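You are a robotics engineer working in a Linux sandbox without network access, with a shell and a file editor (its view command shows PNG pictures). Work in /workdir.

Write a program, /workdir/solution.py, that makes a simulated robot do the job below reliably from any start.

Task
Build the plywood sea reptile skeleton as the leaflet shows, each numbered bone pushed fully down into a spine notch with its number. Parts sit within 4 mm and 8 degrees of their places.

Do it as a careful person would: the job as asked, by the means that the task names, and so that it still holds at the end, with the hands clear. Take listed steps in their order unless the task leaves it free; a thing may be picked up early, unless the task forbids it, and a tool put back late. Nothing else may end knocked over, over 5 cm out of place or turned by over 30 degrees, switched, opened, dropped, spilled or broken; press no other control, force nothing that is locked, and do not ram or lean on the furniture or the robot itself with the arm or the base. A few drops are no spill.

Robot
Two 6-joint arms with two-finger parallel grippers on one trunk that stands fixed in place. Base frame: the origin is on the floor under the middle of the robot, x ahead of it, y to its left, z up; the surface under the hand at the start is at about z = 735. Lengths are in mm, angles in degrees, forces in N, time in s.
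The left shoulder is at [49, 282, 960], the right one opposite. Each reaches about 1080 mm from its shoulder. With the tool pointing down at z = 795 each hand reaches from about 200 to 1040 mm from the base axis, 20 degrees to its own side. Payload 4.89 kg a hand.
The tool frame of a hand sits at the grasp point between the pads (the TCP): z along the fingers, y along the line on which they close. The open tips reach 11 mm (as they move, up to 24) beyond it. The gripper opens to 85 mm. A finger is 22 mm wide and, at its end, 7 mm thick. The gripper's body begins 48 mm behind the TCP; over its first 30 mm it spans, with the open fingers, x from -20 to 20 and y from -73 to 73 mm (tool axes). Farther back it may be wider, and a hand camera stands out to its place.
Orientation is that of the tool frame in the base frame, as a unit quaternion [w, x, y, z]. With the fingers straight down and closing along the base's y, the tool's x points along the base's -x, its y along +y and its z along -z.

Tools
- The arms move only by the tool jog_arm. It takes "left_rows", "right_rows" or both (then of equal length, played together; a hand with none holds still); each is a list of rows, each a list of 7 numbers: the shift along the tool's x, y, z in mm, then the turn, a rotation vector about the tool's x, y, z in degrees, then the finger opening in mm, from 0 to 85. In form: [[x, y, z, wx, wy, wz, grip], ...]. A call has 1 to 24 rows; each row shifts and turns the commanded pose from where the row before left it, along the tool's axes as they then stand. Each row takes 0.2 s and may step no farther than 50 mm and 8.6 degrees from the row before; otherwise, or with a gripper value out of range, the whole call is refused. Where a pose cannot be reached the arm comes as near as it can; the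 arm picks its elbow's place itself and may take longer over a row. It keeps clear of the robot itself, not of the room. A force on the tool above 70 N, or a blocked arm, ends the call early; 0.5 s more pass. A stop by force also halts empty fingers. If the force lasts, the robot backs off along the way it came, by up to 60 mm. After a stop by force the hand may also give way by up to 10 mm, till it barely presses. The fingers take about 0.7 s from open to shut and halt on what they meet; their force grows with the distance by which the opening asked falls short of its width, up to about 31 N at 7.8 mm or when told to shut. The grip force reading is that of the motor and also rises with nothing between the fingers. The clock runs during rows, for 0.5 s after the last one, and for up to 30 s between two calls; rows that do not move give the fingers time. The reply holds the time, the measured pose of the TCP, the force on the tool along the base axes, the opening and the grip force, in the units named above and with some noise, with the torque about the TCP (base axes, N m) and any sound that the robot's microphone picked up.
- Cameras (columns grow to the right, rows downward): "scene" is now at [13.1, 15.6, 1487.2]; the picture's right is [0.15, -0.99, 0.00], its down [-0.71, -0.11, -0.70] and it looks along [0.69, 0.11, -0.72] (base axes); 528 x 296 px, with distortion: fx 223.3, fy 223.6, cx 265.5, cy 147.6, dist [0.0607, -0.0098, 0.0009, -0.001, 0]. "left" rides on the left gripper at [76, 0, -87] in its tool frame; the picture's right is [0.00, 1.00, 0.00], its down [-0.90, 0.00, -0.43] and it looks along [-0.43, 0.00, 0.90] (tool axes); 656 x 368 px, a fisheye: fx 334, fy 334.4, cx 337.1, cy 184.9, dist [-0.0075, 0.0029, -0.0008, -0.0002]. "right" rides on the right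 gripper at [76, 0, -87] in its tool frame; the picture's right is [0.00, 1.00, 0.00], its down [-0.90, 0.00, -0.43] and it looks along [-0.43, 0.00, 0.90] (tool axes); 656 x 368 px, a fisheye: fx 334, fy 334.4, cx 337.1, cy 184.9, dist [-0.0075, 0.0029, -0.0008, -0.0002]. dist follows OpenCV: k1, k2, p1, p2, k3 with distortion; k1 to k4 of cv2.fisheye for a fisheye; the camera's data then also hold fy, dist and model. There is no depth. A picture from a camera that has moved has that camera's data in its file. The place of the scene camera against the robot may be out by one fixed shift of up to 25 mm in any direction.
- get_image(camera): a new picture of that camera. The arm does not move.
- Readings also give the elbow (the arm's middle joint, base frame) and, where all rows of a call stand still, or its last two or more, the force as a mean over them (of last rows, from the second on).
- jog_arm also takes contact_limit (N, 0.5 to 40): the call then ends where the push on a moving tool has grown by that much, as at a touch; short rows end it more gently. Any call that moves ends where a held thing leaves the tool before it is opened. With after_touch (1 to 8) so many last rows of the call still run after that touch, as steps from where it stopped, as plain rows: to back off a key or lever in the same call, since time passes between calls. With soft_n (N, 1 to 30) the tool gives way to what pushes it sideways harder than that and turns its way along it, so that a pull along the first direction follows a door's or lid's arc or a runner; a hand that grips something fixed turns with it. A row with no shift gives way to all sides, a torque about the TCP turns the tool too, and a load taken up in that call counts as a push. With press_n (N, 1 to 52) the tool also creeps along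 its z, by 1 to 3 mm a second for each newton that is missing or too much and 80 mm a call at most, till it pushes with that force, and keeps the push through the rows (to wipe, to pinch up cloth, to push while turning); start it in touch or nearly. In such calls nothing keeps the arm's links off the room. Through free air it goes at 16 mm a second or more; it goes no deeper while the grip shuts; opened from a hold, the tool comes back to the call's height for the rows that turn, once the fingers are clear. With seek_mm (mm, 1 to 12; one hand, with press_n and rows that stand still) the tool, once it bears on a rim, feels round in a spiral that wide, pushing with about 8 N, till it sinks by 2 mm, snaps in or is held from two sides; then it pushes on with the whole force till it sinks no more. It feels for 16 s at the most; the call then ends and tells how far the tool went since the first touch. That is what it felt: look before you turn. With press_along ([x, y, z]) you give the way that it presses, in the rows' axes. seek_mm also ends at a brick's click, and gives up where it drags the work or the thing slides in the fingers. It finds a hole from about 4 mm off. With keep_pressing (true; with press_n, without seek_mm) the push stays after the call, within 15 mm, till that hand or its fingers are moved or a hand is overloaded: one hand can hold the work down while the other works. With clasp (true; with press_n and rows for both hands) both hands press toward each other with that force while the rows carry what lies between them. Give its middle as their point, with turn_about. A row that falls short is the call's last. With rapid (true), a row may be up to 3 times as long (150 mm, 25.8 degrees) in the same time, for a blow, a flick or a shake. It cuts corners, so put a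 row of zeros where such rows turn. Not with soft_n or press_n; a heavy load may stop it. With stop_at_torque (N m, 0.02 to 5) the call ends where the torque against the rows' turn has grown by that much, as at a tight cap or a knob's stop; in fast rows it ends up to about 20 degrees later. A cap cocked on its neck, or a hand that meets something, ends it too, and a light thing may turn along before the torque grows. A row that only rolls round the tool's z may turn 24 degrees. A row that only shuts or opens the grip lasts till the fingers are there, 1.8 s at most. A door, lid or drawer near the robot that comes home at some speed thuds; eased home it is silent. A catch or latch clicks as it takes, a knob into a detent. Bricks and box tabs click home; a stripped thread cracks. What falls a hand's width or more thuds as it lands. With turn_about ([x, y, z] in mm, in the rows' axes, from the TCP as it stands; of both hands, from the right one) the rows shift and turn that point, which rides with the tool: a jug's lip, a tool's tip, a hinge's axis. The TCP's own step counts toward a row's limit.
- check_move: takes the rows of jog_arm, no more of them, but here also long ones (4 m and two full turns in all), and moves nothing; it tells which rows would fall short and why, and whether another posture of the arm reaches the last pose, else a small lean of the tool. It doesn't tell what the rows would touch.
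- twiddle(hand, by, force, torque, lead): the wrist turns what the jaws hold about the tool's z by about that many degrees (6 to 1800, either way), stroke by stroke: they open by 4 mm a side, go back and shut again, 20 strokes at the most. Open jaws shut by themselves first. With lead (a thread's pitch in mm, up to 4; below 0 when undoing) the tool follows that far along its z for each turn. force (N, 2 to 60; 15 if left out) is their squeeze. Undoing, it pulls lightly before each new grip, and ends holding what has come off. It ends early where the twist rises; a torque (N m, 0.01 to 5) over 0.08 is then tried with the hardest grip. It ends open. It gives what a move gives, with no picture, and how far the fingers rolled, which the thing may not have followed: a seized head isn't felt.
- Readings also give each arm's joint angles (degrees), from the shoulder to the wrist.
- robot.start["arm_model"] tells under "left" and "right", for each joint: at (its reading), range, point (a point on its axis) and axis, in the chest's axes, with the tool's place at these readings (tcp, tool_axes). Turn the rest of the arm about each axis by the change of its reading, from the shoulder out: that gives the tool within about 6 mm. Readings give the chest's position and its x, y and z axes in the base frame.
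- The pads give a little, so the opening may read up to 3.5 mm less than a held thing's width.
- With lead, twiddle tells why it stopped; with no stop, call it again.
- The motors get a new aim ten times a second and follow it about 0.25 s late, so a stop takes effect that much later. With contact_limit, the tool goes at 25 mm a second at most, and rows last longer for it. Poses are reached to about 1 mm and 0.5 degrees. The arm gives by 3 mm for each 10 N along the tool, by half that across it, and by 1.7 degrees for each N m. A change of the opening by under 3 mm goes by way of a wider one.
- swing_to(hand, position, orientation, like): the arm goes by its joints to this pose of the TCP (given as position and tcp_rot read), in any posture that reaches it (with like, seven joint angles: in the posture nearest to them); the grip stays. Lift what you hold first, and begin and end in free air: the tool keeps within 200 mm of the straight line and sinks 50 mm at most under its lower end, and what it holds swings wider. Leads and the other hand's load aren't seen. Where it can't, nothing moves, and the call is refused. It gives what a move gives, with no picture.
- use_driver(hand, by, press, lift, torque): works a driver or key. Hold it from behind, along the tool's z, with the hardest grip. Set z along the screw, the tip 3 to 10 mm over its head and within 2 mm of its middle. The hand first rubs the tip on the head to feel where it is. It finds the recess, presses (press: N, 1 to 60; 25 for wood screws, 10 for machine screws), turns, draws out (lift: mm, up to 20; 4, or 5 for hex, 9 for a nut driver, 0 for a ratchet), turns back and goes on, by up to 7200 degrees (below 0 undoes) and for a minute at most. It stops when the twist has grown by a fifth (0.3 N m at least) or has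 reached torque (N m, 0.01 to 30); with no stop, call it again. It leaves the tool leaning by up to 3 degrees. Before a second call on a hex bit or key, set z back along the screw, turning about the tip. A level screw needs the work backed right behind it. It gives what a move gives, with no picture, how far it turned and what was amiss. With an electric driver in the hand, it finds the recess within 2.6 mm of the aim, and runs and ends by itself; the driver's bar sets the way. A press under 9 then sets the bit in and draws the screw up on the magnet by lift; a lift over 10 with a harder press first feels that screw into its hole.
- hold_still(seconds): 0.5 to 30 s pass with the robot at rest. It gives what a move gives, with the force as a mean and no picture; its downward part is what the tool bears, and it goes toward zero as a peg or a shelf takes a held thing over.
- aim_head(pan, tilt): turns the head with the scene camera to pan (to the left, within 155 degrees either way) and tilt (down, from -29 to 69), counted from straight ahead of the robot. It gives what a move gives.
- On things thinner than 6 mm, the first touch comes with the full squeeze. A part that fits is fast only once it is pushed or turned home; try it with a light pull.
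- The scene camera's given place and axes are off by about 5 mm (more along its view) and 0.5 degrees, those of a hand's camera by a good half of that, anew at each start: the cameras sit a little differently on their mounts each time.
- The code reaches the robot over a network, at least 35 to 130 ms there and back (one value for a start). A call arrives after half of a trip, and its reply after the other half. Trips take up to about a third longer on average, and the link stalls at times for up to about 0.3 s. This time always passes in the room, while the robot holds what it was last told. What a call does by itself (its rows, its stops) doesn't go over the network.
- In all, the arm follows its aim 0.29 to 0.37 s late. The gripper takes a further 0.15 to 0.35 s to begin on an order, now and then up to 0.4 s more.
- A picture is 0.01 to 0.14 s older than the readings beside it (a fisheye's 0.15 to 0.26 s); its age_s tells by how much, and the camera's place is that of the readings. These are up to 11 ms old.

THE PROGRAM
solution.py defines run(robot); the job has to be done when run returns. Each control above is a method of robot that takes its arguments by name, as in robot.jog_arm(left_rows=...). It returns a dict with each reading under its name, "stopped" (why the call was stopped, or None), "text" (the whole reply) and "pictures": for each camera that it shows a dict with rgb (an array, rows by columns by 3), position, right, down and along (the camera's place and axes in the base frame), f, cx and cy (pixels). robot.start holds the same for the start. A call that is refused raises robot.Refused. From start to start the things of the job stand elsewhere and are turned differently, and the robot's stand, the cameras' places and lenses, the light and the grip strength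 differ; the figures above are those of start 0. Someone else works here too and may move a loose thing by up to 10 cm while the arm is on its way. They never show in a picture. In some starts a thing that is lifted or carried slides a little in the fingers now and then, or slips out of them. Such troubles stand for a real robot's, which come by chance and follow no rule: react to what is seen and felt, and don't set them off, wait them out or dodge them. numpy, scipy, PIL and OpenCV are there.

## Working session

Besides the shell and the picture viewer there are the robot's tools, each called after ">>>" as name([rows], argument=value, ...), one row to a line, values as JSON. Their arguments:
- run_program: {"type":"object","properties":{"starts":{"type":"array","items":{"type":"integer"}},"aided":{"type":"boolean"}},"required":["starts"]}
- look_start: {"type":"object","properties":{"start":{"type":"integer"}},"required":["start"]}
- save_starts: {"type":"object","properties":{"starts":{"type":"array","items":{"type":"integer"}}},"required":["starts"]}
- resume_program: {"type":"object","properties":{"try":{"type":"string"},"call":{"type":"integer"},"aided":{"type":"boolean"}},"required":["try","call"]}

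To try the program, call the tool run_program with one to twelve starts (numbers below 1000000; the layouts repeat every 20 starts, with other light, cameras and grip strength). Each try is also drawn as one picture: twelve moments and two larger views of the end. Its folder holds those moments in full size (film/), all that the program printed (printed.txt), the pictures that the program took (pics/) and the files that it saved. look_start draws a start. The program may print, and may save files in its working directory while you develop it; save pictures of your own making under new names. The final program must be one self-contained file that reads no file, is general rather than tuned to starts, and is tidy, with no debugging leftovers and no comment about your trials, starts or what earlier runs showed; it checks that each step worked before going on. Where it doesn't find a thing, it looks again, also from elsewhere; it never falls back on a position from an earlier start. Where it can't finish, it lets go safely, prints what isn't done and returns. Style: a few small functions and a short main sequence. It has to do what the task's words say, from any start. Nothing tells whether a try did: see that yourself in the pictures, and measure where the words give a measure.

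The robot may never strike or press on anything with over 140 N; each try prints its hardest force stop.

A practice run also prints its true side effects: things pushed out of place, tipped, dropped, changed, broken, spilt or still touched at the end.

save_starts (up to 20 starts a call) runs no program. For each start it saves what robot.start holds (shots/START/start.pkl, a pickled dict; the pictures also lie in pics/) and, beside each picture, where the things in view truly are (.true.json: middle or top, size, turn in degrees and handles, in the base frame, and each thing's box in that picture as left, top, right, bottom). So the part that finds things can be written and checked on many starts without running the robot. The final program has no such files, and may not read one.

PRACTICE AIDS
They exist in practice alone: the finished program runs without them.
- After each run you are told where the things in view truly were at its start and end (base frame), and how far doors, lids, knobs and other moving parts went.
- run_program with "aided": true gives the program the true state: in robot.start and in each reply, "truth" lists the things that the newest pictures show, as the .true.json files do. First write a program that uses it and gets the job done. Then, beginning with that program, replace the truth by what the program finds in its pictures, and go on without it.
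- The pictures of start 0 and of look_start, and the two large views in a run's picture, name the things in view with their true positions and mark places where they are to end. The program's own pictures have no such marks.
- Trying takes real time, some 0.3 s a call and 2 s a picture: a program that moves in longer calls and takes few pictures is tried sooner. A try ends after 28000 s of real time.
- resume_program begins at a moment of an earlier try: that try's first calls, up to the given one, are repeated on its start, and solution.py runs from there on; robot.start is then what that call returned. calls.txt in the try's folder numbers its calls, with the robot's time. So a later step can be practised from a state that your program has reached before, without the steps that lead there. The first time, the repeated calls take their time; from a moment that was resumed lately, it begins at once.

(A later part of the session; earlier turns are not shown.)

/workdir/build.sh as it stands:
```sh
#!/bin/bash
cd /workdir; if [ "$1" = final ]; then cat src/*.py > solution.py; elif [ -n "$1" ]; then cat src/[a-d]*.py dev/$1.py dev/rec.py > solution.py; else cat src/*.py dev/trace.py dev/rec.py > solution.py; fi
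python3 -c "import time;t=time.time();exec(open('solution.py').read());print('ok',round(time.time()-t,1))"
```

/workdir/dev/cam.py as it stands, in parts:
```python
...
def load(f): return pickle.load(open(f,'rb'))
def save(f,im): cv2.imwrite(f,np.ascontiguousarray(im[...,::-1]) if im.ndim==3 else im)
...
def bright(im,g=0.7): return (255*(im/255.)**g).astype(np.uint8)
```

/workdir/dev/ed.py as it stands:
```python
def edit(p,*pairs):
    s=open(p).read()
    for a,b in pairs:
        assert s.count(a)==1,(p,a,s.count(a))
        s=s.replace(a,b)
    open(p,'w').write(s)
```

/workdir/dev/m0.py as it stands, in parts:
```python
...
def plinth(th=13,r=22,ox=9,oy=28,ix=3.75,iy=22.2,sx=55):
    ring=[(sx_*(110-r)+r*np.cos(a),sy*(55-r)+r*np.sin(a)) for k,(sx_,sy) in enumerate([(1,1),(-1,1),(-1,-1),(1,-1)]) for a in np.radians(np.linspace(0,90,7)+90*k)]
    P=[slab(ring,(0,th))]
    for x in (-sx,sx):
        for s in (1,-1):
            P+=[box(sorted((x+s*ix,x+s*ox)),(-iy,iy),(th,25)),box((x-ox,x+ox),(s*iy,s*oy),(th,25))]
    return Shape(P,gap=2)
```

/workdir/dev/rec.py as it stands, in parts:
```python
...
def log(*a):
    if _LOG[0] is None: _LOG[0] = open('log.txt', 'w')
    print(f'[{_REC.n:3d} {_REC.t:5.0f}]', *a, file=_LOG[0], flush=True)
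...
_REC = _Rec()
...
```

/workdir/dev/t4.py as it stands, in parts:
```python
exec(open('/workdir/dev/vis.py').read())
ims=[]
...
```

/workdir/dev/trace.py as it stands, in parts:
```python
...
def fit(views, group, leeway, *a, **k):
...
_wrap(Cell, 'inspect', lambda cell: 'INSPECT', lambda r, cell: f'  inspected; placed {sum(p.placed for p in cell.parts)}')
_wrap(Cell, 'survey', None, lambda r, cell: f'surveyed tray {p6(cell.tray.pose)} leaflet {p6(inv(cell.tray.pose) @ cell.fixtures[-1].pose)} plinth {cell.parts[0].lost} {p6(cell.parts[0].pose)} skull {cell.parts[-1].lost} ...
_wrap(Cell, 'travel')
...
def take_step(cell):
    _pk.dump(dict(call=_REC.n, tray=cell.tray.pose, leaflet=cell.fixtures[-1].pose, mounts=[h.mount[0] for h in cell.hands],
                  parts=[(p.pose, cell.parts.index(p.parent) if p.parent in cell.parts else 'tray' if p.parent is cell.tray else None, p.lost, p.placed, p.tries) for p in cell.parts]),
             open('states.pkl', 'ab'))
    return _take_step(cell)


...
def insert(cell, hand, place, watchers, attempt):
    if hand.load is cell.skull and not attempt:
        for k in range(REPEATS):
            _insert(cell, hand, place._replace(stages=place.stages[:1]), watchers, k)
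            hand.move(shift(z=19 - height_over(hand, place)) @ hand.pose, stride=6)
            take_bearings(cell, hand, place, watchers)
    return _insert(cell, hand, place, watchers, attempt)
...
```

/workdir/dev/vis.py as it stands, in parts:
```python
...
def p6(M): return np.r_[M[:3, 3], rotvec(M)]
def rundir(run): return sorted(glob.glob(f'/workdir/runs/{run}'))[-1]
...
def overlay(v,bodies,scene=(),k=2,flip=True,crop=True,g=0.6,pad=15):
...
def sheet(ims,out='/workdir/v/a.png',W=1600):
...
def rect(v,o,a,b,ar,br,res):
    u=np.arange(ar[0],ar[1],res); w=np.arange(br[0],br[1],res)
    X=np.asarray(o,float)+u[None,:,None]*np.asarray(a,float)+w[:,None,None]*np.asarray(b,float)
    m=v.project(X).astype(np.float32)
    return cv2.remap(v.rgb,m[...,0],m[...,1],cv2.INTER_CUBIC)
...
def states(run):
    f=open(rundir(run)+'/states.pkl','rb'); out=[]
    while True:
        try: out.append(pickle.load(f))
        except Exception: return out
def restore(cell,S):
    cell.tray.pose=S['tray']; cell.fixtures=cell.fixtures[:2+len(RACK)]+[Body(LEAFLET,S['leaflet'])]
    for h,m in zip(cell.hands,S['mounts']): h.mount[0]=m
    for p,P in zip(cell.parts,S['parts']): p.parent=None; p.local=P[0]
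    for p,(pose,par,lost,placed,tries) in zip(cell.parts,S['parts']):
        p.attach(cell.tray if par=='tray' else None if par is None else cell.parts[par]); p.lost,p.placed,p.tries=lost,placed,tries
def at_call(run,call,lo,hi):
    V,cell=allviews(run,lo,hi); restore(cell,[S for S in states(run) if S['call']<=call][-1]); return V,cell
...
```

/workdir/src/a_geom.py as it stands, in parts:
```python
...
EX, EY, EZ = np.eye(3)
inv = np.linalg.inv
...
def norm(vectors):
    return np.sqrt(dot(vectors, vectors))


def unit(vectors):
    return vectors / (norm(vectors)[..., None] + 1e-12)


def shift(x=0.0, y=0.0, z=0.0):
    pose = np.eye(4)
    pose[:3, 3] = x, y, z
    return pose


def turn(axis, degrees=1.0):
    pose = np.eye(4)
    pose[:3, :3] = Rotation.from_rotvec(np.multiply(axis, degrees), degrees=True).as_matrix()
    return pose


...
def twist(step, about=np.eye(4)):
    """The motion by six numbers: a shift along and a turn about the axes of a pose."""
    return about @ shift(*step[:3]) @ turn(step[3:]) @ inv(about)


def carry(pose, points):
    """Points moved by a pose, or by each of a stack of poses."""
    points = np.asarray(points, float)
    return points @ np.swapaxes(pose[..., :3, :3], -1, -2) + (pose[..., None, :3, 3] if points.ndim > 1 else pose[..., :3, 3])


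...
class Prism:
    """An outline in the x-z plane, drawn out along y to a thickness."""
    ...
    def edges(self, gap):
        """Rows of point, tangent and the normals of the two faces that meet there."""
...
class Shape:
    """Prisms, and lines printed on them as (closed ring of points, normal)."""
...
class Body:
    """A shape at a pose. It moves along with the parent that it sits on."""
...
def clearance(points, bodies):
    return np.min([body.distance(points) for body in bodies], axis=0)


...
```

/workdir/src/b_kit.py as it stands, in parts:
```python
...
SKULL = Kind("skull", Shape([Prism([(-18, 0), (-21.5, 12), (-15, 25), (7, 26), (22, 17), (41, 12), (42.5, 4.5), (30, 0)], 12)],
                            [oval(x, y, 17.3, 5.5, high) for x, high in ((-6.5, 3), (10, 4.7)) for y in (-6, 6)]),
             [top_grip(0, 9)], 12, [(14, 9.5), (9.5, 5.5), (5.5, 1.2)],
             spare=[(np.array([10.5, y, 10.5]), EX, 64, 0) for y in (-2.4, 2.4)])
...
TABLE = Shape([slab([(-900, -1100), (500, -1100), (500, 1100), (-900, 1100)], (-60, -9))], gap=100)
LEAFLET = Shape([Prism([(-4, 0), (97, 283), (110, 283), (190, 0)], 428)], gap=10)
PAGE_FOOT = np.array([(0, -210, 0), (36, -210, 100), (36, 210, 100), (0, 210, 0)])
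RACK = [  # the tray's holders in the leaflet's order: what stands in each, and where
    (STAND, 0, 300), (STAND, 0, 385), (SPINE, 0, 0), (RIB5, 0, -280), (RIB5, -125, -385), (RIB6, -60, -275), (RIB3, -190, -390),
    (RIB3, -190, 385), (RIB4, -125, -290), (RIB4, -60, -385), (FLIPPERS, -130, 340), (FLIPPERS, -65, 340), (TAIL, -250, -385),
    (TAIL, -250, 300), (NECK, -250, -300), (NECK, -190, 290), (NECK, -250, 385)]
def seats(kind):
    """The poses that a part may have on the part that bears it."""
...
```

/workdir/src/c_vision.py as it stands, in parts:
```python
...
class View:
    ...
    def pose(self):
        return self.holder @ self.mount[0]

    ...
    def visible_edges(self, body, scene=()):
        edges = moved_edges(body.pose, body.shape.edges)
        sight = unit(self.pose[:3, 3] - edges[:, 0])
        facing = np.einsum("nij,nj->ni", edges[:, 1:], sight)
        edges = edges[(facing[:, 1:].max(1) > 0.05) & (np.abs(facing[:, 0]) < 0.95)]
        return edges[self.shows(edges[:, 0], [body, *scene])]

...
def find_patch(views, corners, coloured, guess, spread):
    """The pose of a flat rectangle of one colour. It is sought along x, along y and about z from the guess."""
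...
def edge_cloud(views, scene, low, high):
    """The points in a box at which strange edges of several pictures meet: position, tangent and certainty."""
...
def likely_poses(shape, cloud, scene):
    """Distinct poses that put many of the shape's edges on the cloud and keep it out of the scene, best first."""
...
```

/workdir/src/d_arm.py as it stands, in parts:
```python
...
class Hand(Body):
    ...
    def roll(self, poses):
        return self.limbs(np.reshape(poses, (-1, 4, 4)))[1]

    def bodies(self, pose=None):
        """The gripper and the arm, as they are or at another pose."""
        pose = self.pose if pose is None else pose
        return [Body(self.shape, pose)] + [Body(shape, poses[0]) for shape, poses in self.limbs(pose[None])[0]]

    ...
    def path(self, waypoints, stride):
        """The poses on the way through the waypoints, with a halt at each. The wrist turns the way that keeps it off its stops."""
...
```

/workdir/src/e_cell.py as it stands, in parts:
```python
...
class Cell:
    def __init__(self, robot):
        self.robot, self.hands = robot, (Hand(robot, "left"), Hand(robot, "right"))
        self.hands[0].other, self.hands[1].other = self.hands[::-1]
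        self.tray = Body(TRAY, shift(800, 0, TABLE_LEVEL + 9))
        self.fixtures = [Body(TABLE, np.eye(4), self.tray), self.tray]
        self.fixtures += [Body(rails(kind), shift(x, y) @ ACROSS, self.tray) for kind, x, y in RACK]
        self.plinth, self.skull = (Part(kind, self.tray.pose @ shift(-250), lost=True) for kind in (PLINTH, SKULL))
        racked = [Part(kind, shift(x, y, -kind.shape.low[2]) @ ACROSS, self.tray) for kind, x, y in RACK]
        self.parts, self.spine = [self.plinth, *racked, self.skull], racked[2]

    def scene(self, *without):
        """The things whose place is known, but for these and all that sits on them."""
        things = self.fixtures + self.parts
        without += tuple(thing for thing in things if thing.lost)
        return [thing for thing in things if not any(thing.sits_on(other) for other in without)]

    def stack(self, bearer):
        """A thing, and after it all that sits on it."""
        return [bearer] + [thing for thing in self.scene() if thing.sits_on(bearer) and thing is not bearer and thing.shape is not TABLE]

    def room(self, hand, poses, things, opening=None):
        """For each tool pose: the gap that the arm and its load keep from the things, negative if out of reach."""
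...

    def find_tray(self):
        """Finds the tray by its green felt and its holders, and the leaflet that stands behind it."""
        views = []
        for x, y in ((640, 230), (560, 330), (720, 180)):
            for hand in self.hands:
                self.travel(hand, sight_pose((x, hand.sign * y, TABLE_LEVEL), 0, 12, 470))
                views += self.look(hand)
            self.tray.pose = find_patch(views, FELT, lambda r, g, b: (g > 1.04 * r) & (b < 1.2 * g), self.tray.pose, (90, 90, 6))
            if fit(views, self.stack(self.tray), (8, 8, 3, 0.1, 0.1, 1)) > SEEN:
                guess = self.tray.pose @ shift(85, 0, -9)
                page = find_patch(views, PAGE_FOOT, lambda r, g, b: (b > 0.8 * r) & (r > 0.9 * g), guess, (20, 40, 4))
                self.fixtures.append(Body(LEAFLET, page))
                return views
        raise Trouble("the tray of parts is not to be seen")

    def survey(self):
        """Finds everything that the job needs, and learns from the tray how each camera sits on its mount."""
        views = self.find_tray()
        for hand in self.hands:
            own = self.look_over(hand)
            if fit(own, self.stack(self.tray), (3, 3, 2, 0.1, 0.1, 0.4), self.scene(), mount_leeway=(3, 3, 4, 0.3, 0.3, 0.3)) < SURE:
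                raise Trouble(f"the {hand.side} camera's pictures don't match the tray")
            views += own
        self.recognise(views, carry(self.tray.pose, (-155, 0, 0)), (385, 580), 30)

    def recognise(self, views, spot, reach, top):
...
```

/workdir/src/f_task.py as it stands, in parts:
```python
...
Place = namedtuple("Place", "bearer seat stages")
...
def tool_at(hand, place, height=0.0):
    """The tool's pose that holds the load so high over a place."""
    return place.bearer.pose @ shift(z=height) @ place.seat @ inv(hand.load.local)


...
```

```bash
cd /workdir; cat > dev/t41.py <<'E'
from vis import *
for s in (22,5,11,18,39):
    run=f'016_start{s}'
    L=[l for l in open(rundir(run)+'/log.txt')]
    import re
    k=[i for i,l in enumerate(L) if 'put on spine' in l][-1]
    call=int(re.match(r'\[\s*(\d+)',[l for l in L[k:] if 'fit skull v2' in l][0])[1])
    V,cell=at_call(run,call,call-3,call)
    pl=[l for l in L[:k] if ' plan ' in l][-1]; print(pl[:200])
    hand=cell.hands[0 if 'left' in pl else 1]
    g=np.array(re.search(r'grip \[(.*?)\]',pl)[1].split(),float); grip=twist(g)
    st=np.array(re.search(r'to spine \[(.*?)\]',pl)[1].split(),float)
    part=cell.skull; part.parent=hand; part.local=inv(grip); hand.load=part; part.lost=False
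    place=Place(cell.spine,seats(SKULL)[0],SKULL.stages)
    def tool(side, gap, depth, tilt):
        lip = shift(0, -side * (2 + gap), place.stages[0][0] - depth) @ turn(EX, side * tilt) @ shift(0, side * 2.2, 0)
        return tool_at(hand, place._replace(seat=place.seat @ lip))
    print(s,hand.side,'hand',p6(hand.pose),'spine',p6(cell.spine.pose))
    for side in (1,-1):
        for tilt in (16,20,25,32):
            T=tool(side,2,-12,tilt)
            print(side,tilt,'scene',cell.room(hand,[T],cell.scene(hand)),'other',cell.room(hand,[T],hand.other.bodies()),'roll',hand.roll(T))
E
./py dev/t41.py
```

```text
[924  1388]   plan right grip [  0.   0.  33.   0. 180.   0.] span 12.0 lean 1/0 out [ 0.  0. 24.] to spine [200.   0.  75.   0.   0.   0.] (0.8s)

22 right hand [ 524.8   245.3   975.2   126.78 -127.66   -1.01] spine [524.85  45.3  843.99   0.06  -0.24  89.68]
1 16 scene [10.73] other [25.] roll [49.1]
1 20 scene [10.73] other [25.] roll [50.55]
1 25 scene [-25.] other [-25.] roll [180.]
1 32 scene [-25.] other [-25.] roll [180.]
-1 16 scene [10.73] other [15.68] roll [41.08]
-1 20 scene [10.73] other [2.68] roll [40.63]
-1 25 scene [10.28] other [-13.] roll [40.29]
-1 32 scene [9.83] other [-24.17] roll [40.24]
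[869  1256]   plan right grip [  0.   0.  33. 180.   0.   0.] span 12.0 lean 2/0 out [ 0.  0. 16.] to spine [200.   0.  75.   0.   0.   0.] (0.5s)

5 right hand [ 593.6   149.2   980.   -126.41 -125.41   -2.79] spine [594.06 -49.92 843.69   0.52  -0.27  90.19]
1 16 scene [10.73] other [25.] roll [122.23]
1 20 scene [10.73] other [25.] roll [120.95]
1 25 scene [10.28] other [25.] roll [119.24]
1 32 scene [-25.] other [-25.] roll [180.]
-1 16 scene [10.73] other [16.37] roll [129.32]
-1 20 scene [10.73] other [5.75] roll [129.67]
-1 25 scene [10.28] other [-11.75] roll [129.89]
-1 32 scene [9.83] other [-21.31] roll [129.76]Traceback (most recent call last):
  File "/workdir/dev/t41.py", line 7, in <module>
    call=int(re.match(r'\[\s*(\d+)',[l for l in L[k:] if 'fit skull v2' in l][0])[1])
                                    ~~~~~~~~~~~~~~~~~~~~~~~~~~~~~~~~~~~~~~~~~^^^
IndexError: list index out of range
```

```bash
cd /workdir; python3 - <<'E'
import json,glob
for s in range(20):
    T={}
    for f in glob.glob(f'shots/{s}/pics/*.true.json')+glob.glob(f'shots/{s}/*.true.json'):
        d=json.load(open(f)); d=d if isinstance(d,list) else d.get('things',d)
        for t in d: T[t['name']]=t
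    if s==0: print(list(T)); print([t for n,t in T.items() if 'leaf' in n])
    out=[]
    for n,t in T.items():
        if any(k in n for k in('leaf','tray','skull','plinth')): out.append(f"{n[:8]} {t.get('middle',t.get('top'))} {t.get('turn')}")
    print(s,' | '.join(sorted(out)))
E
grep -h "surveyed" runs/01[56]*/log.txt | sed -E 's/ +/ /g' | cut -c1-260
```

```text
['dark plinth', 'forked stand', 'long spine', 'neck bone', 'flipper pair', 'smallest rib', 'small rib', 'large rib', 'largest rib']
[]
0 dark pli None None
1 dark pli None None
2 dark pli None None
3 dark pli None None
4 dark pli None None
5 dark pli None None
6 dark pli None None
7 dark pli None None
8 dark pli None None
9 dark pli None None
10 dark pli None None
11 dark pli None None
12 dark pli None None
13 dark pli None None
14 dark pli None None
15 dark pli None None
16 dark pli None None
17 dark pli None None
18 dark pli None None
19 dark pli None None
[ 80 115] surveyed tray [753.5 73.85 743.99 -0.02 -0. -0.23] leaflet [ 65.53 -2.61 -10.62 0.1 0.41 -0.75] plinth False [ 411.45 47.91 740.21 5.05 0.11 -178.62] skull False [ 861.83 -230.59 735.08 1.96 1.59 83.88] (59.7s)
[ 80 116] surveyed tray [740.51 19.78 744.14 0.03 0.14 -0.03] leaflet [ 82.65 -34.2 -10.61 0.13 0.08 2.33] plinth False [ 534.93 115.66 743.77 -0.3 0.45 -140.95] skull False [ 454.67 -279.96 741.37 68.03 -70.67 -69.47] (62.0s)
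[ 80 114] surveyed tray [734.99 35.02 743.73 -0.07 0.11 2.88] leaflet [ 87.76 -30.9 -9.84 0.31 -0.05 -2.5 ] plinth False [411.85 -12.78 741.26 -5.21 -0.55 174.81] skull False [ 716.56 -250.92 743.74 -0.67 0.34 83.28] (65.3s)
[ 80 121] surveyed tray [731.16 -21.13 744.32 0.04 0.08 1.8 ] leaflet [ 96.13 -46.44 -9.08 -0.22 0.01 -4.95] plinth False [465.67 147.35 743.44 -0. -0.44 174.44] skull False [443.9 -58.77 741.32 65.13 -74.88 -74.57] (59.2s)
[ 80 120] surveyed tray [785.13 -73.23 744.38 0.03 0.08 0.79] leaflet [ 96.79 33.99 -11.17 -0.01 0.05 -0.65] plinth False [438.07 -73.58 739.5 -2.46 -3.54 71.01] skull False [ 918.98 -321.42 734.47 -1.74 0.84 -18.19] (64.9s)
[ 80 126] surveyed tray [746.01 -39.07 744.49 0.05 0.01 0.47] leaflet [ 72.12 5.7 -11.87 0.19 -0.12 1.04] plinth False [617.93 -9.26 743.76 0.34 0.14 52.74] skull False [ 546.91 -210.98 743.71 0.14 0.92 -49.85] (69.9s)
[ 80 115] surveyed tray [752.36 102.13 744.2 0.01 0.02 0.73] leaflet [75.17 77.75 -7. 0.44 -0.14 2.51] plinth False [ 603.92 235.96 743.14 -0.14 0.26 -156.41] skull False [403.17 9.43 734.28 -0.65 1.67 119.73] (63.5s)
[ 81 116] surveyed tray [725.97 121.4 743.85 -0.02 0.08 2.12] leaflet [87.45 2.87 -3.79 0.03 -0.03 2.79] plinth False [454.85 -12.71 743.3 0.16 0.08 68.22] skull False [ 713.38 -374.54 734.05 0.5 6.3 157.13] (59.8s)
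[ 80 106] surveyed tray [740.6 19.76 744.04 0.06 0.1 -0.02] leaflet [ 82.52 -33.91 -10.58 0.11 0.14 2.49] plinth False [534.82 115.6 743.66 0.32 0.22 39.07] skull False [ 454.61 -280.04 741.09 68.24 -70.25 -69.65] (43.7s)
[ 80 105] surveyed tray [786.6 -0.82 744.01 -0.09 0.03 -0.05] leaflet [67.23 66.15 -9.06 0.07 0.25 -0.32] plinth False [678.6 34.93 743.38 0.2 0.16 75.34] skull False [ 517.34 -112.1 743.84 1.29 0.25 -119.18] (46.1s)
[ 80 110] surveyed tray [736.85 45.18 744.48 -0.02 0.04 -0.05] leaflet [76.24 13.38 -9.49 0.27 0.02 -4.57] plinth False [516.89 -40.67 743.39 0.15 0.02 27.88] skull False [ 719.34 -362.31 743.96 0.8 0.34 -120.43] (42.0s)
[ 80 107] surveyed tray [904.87 99.79 743.99 -0.02 0.12 -0.02] leaflet [ 92.12 50.8 -10.87 0.16 0.07 11.13] plinth False [ 677.81 173.71 743.67 -0.22 0.29 -103.24] skull True [643.69 272.29 744.57 63. -83.87 -79.08] (44.8s)
[ 80 107] surveyed tray [756.51 49.11 743.9 0. 0.07 -0.14] leaflet [ 82.5 52.5 -10.08 0.37 -0.27 -0.41] plinth False [565.61 74.31 743.6 0.27 0.06 -21.22] skull False [859.78 321.71 775.79 -6.44 122.24 12.06] (45.0s)
[ 80 106] surveyed tray [716.2 88.38 743.96 -0.02 0.01 3.06] leaflet [ 90.19 -34.94 -4.82 0.23 0.1 1.01] plinth False [ 416.03 252.23 742.4 7.15 0.84 -177.41] skull False [452.38 -61.2 743.7 -1.94 0.59 6.14] (40.2s)
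[ 80 111] surveyed tray [807.08 -49.76 744.36 0.06 0.13 0.12] leaflet [ 58.88 14.86 -11.42 0.06 0.2 -0.82] plinth False [460.27 38.64 740.25 -3.55 -2.22 118.9 ] skull False [ 361.82 -288.58 735.63 1.13 -1.64 -108.59] (41.2s)
```

```bash
cd /workdir; cat > dev/t42.py <<'E'
from vis import *
ims=[]
V,cell=at_call('016_start32',80,0,80); ks=sorted(V)
Lf=cell.fixtures[-1]
cnt=[(len(V[k].visible_edges(Lf)),k) for k in ks]; print(cnt)
for n,k in sorted(cnt)[::-1][:4]: ims.append(overlay(V[k],[Lf,cell.skull],k=1,crop=False,g=0.8))
sheet(ims,W=1312)
E
./py dev/t42.py
```

```text
[(69, 3), (99, 6), (61, 10), (89, 13), (100, 16), (113, 19), (26, 22), (36, 25), (55, 28), (73, 31), (29, 34), (36, 37), (0, 40), (31, 43), (35, 47), (60, 50), (81, 53), (76, 56), (61, 59), (31, 62), (63, 65), (97, 68), (39, 71), (35, 74), (0, 77), (28, 80)]
```

View /workdir/v/a.png

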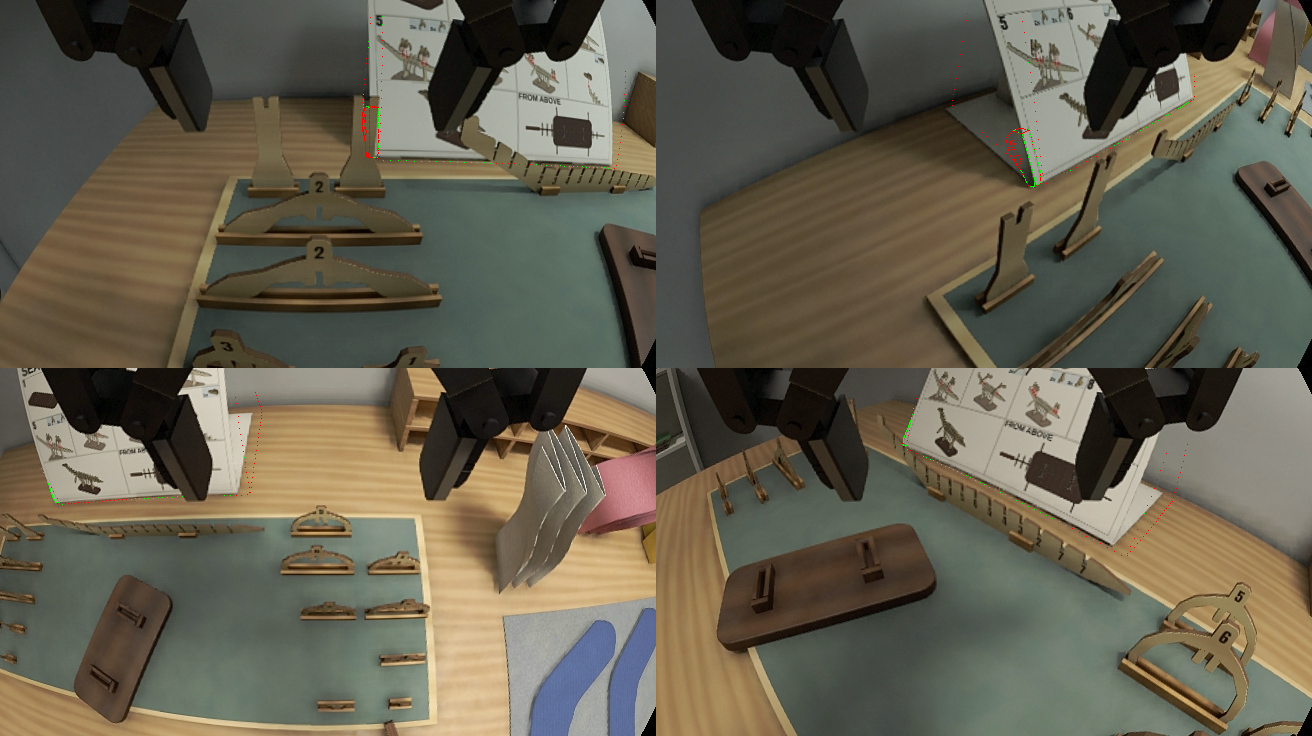

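```bash
cd /workdir; cat > dev/t43.py <<'E'
from vis import *
ims=[]
for s,kk in ((32,(3,6,16,19,53,68)),(18,(3,6,16,19,53,68))):
    V,cell=at_call(f'016_start{s}',80,0,80); ks=sorted(V)
    Lf=cell.fixtures[-1]; P=Lf.pose; up=P[:3,:3]@unit(np.array([101,0,283.]))
    for k in kk[:4]:
        im=rect(V[k],carry(P,(-4,0,0)),-P[:3,1],-up,(-250,250),(-200,30),0.8)
        im=np.ascontiguousarray(bright(im,0.8))
        for y in (-200,0,200): cv2.line(im,(int((y+250)/0.8),0),(int((y+250)/0.8),400),(255,0,0),1)
        cv2.line(im,(0,250),(700,250),(255,0,0),1)
        ims.append(im)
sheet(ims,W=1260)
E
./py dev/t43.py
```

```text
(no output)
```

View /workdir/v/a.png

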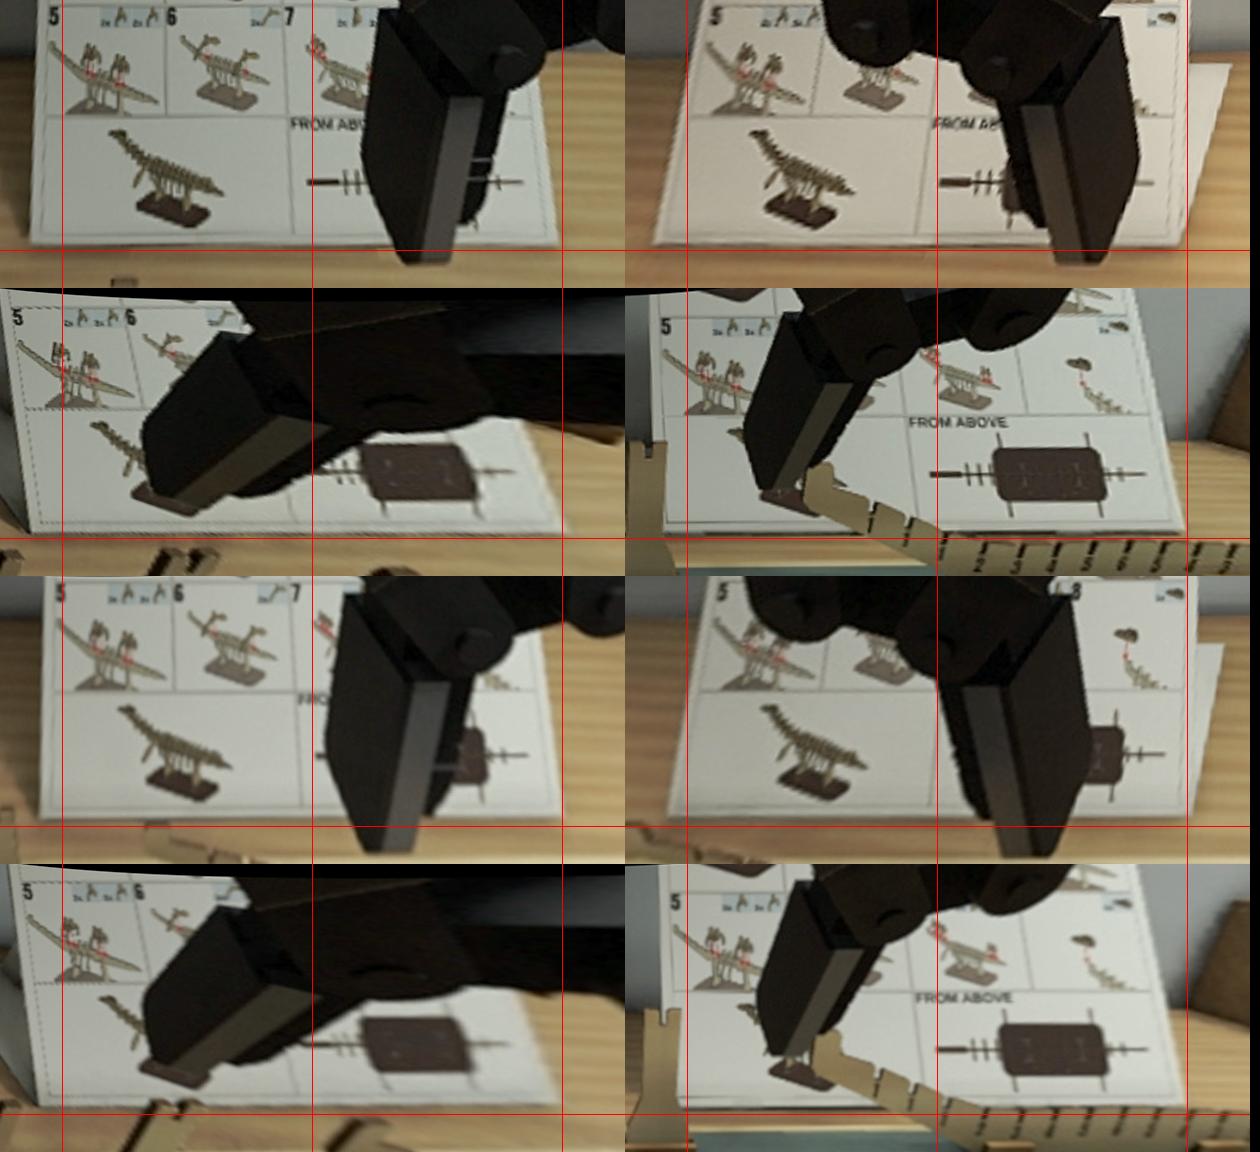

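```bash
cd /workdir; cat > dev/t43.py <<'E'
from vis import *
ims=[]
for s in (32,18,28):
    V,cell=at_call(f'016_start{s}',80,0,80); views=list(V.values())
    Lf=cell.fixtures.pop(); scene=cell.scene()
    for a in (26,28,30,32,34):
        d=np.array([np.sin(np.radians(a)),np.cos(np.radians(a))])
        page=Shape([Prism([(0,0),tuple(297*d),tuple(297*d+(2,0)),(2,0)],420)],gap=6)
        foot=np.array([(0,-210,0),(100*d[0],-210,100*d[1]),(100*d[0],210,100*d[1]),(0,210,0)])
        P=find_patch(views,foot,lambda r, g, b: (b > 0.8 * r) & (r > 0.9 * g),cell.tray.pose@shift(85,0,-9),(20,40,4))
        b=Body(page,P); sh=fit(views,[b],(4,4,2,0.1,0.1,1),scene)
        print(s,a,round(sh,2),p6(inv(cell.tray.pose)@P),p6(inv(cell.tray.pose)@b.pose))
        if a==30:
            for k in (3,6,19,31): ims.append(overlay(V[k],[b],k=1,crop=False,g=0.8)[:200])
sheet(ims,W=1312)
E
./py dev/t43.py
```

```text
32 26 0.78 [80.67 71.71 -9.   -0.    0.   -1.7 ] [79.26 68.98 -3.63 -0.07  0.17 -0.79]
32 28 0.88 [79.38 70.63 -9.    0.   -0.   -1.9 ] [79.29 68.76 -3.66 -0.01  0.46 -0.75]
32 30 0.92 [78.97 70.33 -9.    0.    0.   -1.97] [78.51 68.85 -2.78  0.03 -0.14 -0.73]
32 32 0.84 [78.49 70.72 -9.   -0.   -0.   -1.91] [77.99 69.   -2.15 -0.02 -0.43 -0.76]
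32 34 0.74 [78.36 71.8  -9.   -0.   -0.   -1.91] [78.54 69.6  -2.82 -0.13 -0.08 -0.84]
18 26 0.76 [68.63 74.7  -9.   -0.    0.   -0.8 ] [67.42 75.   -3.79 -0.05  0.2  -0.17]
18 28 0.85 [67.74 74.66 -9.    0.    0.   -0.94] [67.45 74.78 -3.82 -0.01  0.49 -0.13]
18 30 0.9 [66.85 74.66 -9.    0.    0.   -1.13] [66.72 74.78 -2.93  0.03 -0.14 -0.12]
18 32 0.82 [66.53 77.45 -9.    0.    0.   -1.3 ] [66.14 74.81 -2.18  0.06 -0.42 -0.12]
18 34 0.7 [66.46 77.02 -9.    0.    0.   -1.23] [66.4  75.02 -2.54 -0.03 -0.15 -0.17]
28 26 0.77 [59.1  47.3  -9.    0.   -0.   -1.92] [59.33 49.68 -4.04 -0.05  0.14 -1.76]
28 28 0.85 [59.14 49.14 -9.    0.   -0.   -1.99] [59.41 49.41 -4.14  0.05  0.4  -1.67]
28 30 0.89 [58.73 50.15 -9.    0.   -0.   -2.12] [58.6  49.52 -3.16  0.02 -0.15 -1.7 ]
28 32 0.81 [58.28 49.08 -9.    0.   -0.   -2.03] [57.89 49.66 -2.26  0.01 -0.43 -1.69]
28 34 0.69 [59.18 46.13 -9.    0.   -0.   -1.83] [58.49 50.32 -2.97 -0.08 -0.11 -1.77]
```

View /workdir/v/a.png

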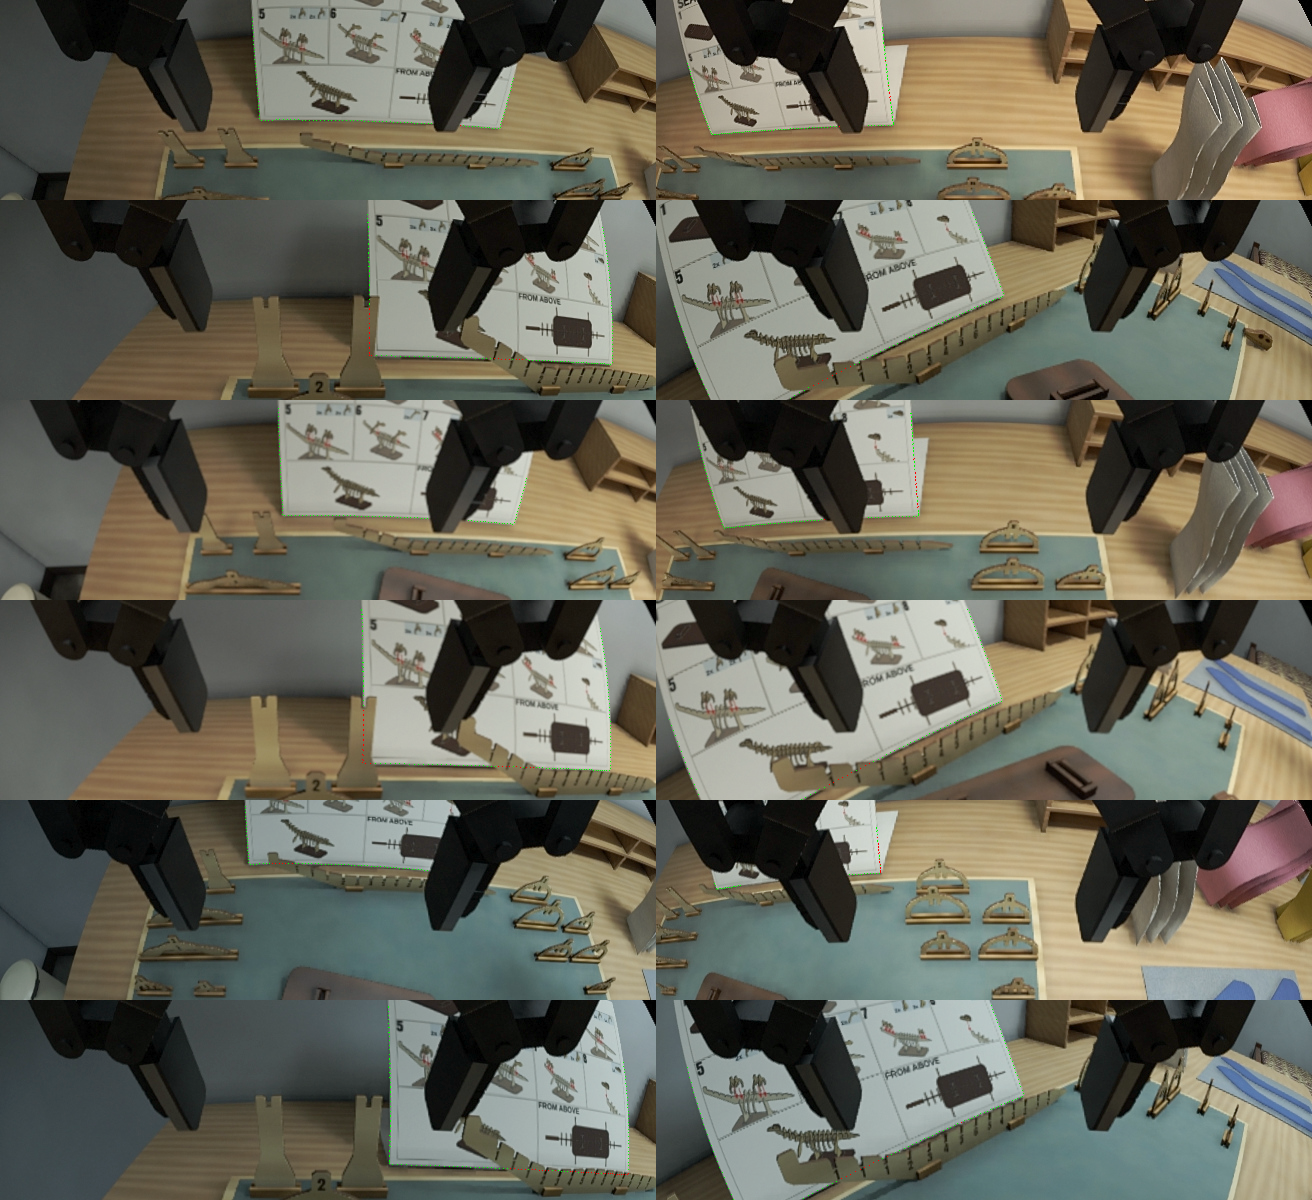

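```bash
cd /workdir
python3 - <<'E'
import sys; sys.path.insert(0,'dev')
from ed import edit
edit('src/b_kit.py',
('''LEAFLET = Shape([Prism([(-4, 0), (97, 283), (110, 283), (190, 0)], 428)], gap=10)
PAGE_FOOT = np.array([(0, -210, 0), (36, -210, 100), (36, 210, 100), (0, 210, 0)])
''','''LEAFLET = Shape([Prism([(-8, -9), (-8, 0), (145, 262), (165, 262), (215, -9)], 432)], gap=10)
PAGE_FOOT = np.array([(0, -210, -3), (50, -210, 84), (50, 210, 84), (0, 210, -3)])
'''))
edit('src/e_cell.py',
('''        self.fixtures = [Body(TABLE, np.eye(4), self.tray), self.tray]
''','''        self.leaflet = Body(LEAFLET, shift(80), self.tray)
        self.fixtures = [Body(TABLE, np.eye(4), self.tray), self.tray, self.leaflet]
'''),
('''    def find_tray(self):
        """Finds the tray by its green felt and its holders, and the leaflet that stands behind it."""
''','''    def find_leaflet(self, views):
        self.leaflet.pose = find_patch(views, PAGE_FOOT, lambda r, g, b: (b > 0.8 * r) & (r > 0.9 * g), self.tray.pose @ shift(80), (20, 50, 3))

    def find_tray(self):
        """Finds the tray by its green felt and its holders."""
'''),
('''                guess = self.tray.pose @ shift(85, 0, -9)
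                page = find_patch(views, PAGE_FOOT, lambda r, g, b: (b > 0.8 * r) & (r > 0.9 * g), guess, (20, 40, 4))
                self.fixtures.append(Body(LEAFLET, page))
''',''),
('''        views = self.find_tray()
''','''        views = self.find_tray()
        self.find_leaflet(views)
'''),
('''            views += own
''','''            views += own
        self.find_leaflet(views)
'''),
('''thing is not bearer and thing.shape is not TABLE]''','''thing is not bearer and thing.shape not in (TABLE, LEAFLET)]'''))
edit('dev/vis.py',
('''cell.fixtures=cell.fixtures[:2+len(RACK)]+[Body(LEAFLET,S['leaflet'])]''','''cell.leaflet.pose=S['leaflet']@shift(z=0 if S.get('v') else 9)'''))
edit('dev/trace.py',("dict(call=_REC.n, tray=cell.tray.pose, leaflet=cell.fixtures[-1].pose,","dict(v=1, call=_REC.n, tray=cell.tray.pose, leaflet=cell.leaflet.pose,"),
("leaflet {p6(inv(cell.tray.pose) @ cell.fixtures[-1].pose)}","leaflet {p6(cell.leaflet.local)}"))
E
cat > dev/t44.py <<'E'
from vis import *
for run in sys.argv[1:]:
    S=states(run)[0]; V,cell=at_call(run,S['call'],0,S['call']); views=list(V.values())
    cell.find_leaflet(views[:2]); a=p6(cell.leaflet.local)
    cell.find_leaflet(views); print(run,'leaflet',a[[0,1,5]],p6(cell.leaflet.local)[[0,1,5]])
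    old=[p.middle for p in (cell.plinth,cell.skull)]
    cell.plinth.lost=cell.skull.lost=True
    spot=carry(cell.tray.pose,(-200,0,0)); reach=(430,580)
    t=time.time(); cloud=edge_cloud(views,cell.scene(),spot-(*reach,8),spot+(*reach,30)); print(' cloud',len(cloud),round(time.time()-t))
    np.save(f'/tmp/cloud_{run}.npy',cloud)
    for part,o in zip((cell.plinth,cell.skull),old):
        scene=cell.scene(); cloud=cloud[clearance(cloud[:,:3],scene)>1.5]; tree=cKDTree(cloud[:,:3]); R=[]
        for pose in islice(likely_poses(part.shape,cloud,scene),6):
            b=Body(part.shape,pose); sh=fit(views,[b],(1.5,1.5,1.5,3,3,3),scene)
            cov=(tree.query(carry(b.pose,part.shape.edges[:,0]))[0]<2).mean(); R.append((sh,cov,b.middle,b.pose))
        print('  ',part.kind.name,' '.join(f'{s:.2f}/{c:.2f}/{norm(m-o):.0f}' for s,c,m,_ in R))
        s,c,m,P=max(R,key=lambda r:r[0]); part.pose=P; part.lost=False
    print('   skull',m)
E
T=570 ./py dev/t44.py 016_start28 016_start32 016_start5 016_start39 015_start9 015_start16
```

```text
016_start28 leaflet [85.85 47.55 10.05] [56.2  49.48 -2.1 ]
 cloud 22670 13
   plinth 0.78/0.67/0 0.78/0.67/0 0.78/0.67/0 0.78/0.67/0 0.77/0.67/0 0.77/0.67/0
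   skull 0.38/0.48/144 0.30/0.22/11 0.37/0.61/152 0.33/0.27/13 0.40/0.47/147 0.35/0.57/153
   skull [663.18 124.05 764.15]
016_start32 leaflet [78.98 69.67 -0.74] [76.47 70.85 -1.45]
 cloud 25629 14
   plinth 0.78/0.66/0 0.79/0.66/0 0.78/0.66/0 0.78/0.66/0 0.78/0.66/0 0.80/0.66/0
   skull 0.41/0.48/367 0.36/0.54/367 0.42/0.46/367 0.39/0.46/364 0.33/0.60/368 0.40/0.31/357
   skull [619.14  51.57 764.45]
016_start5 leaflet [54.41 11.02  0.73] [54.31 10.    0.66]
 cloud 22693 12
   plinth 0.75/0.69/0 0.75/0.69/0 0.75/0.69/0 0.75/0.69/0 0.75/0.69/0 0.75/0.69/0
   skull 0.83/0.59/0 0.81/0.60/0 0.82/0.59/0 0.80/0.59/0 0.82/0.59/0 0.83/0.59/0
   skull [ 358.12 -298.42  748.66]
016_start39 leaflet [ 85.64 -30.36   1.23] [ 86.32 -27.95   0.91]
 cloud 18403 12
   plinth 0.71/0.68/0 0.71/0.68/0 0.71/0.68/0 0.71/0.68/0 0.71/0.68/0 0.71/0.68/0
   skull 0.75/0.75/0 0.75/0.75/0 0.75/0.74/0 0.75/0.75/0 0.74/0.75/0 0.75/0.75/0
   skull [462.96 -59.67 756.56]
015_start9 leaflet [88.04 10.4   2.61] [86.82 12.89  2.46]
 cloud 21331 12
   plinth 0.75/0.71/0 0.75/0.71/0 0.75/0.71/0 0.74/0.71/0 0.75/0.71/0 0.76/0.71/0
   skull 0.74/0.62/1 0.77/0.63/0 0.77/0.62/1 0.74/0.62/1 0.77/0.63/0 0.79/0.64/1
   skull [ 703.93 -369.06  747.22]
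015_start16 leaflet [ 84.31 -32.22  -2.41] [ 84.05 -32.32  -2.65]
 cloud 23892 13
   plinth 0.76/0.77/0 0.76/0.77/0 0.76/0.77/0 0.76/0.77/0 0.76/0.77/0 0.76/0.77/0
   skull 0.71/0.68/0 0.71/0.68/0 0.71/0.68/0 0.72/0.68/0 0.70/0.68/0 0.72/0.68/0
   skull [ 717.75 -240.3   756.68]
```

```bash
cd /workdir; cat > dev/t45.py <<'E'
from vis import *
ims=[]
for run in sys.argv[1:]:
    c=np.load(f'/tmp/cloud_{run}.npy'); im=np.zeros((620,800,3),np.uint8)
    for p in c[np.argsort(c[:,6])]:
        u,v=int(400-p[1]*0.66),int(620-(p[0]-250)*0.66)
        if 0<=u<800 and 0<=v<620: im[v,u]=(255*min(p[6]*1.3,1),255*min(p[6]*1.3,1),80+min(175,(p[2]-735)*4))
    for x in range(300,1200,100): cv2.putText(im,str(x),(0,int(620-(x-250)*0.66)),0,0.4,(255,0,0))
    ims.append(im)
sheet(ims)
E
./py dev/t45.py 016_start28 016_start32
```

```text
(no output)
```

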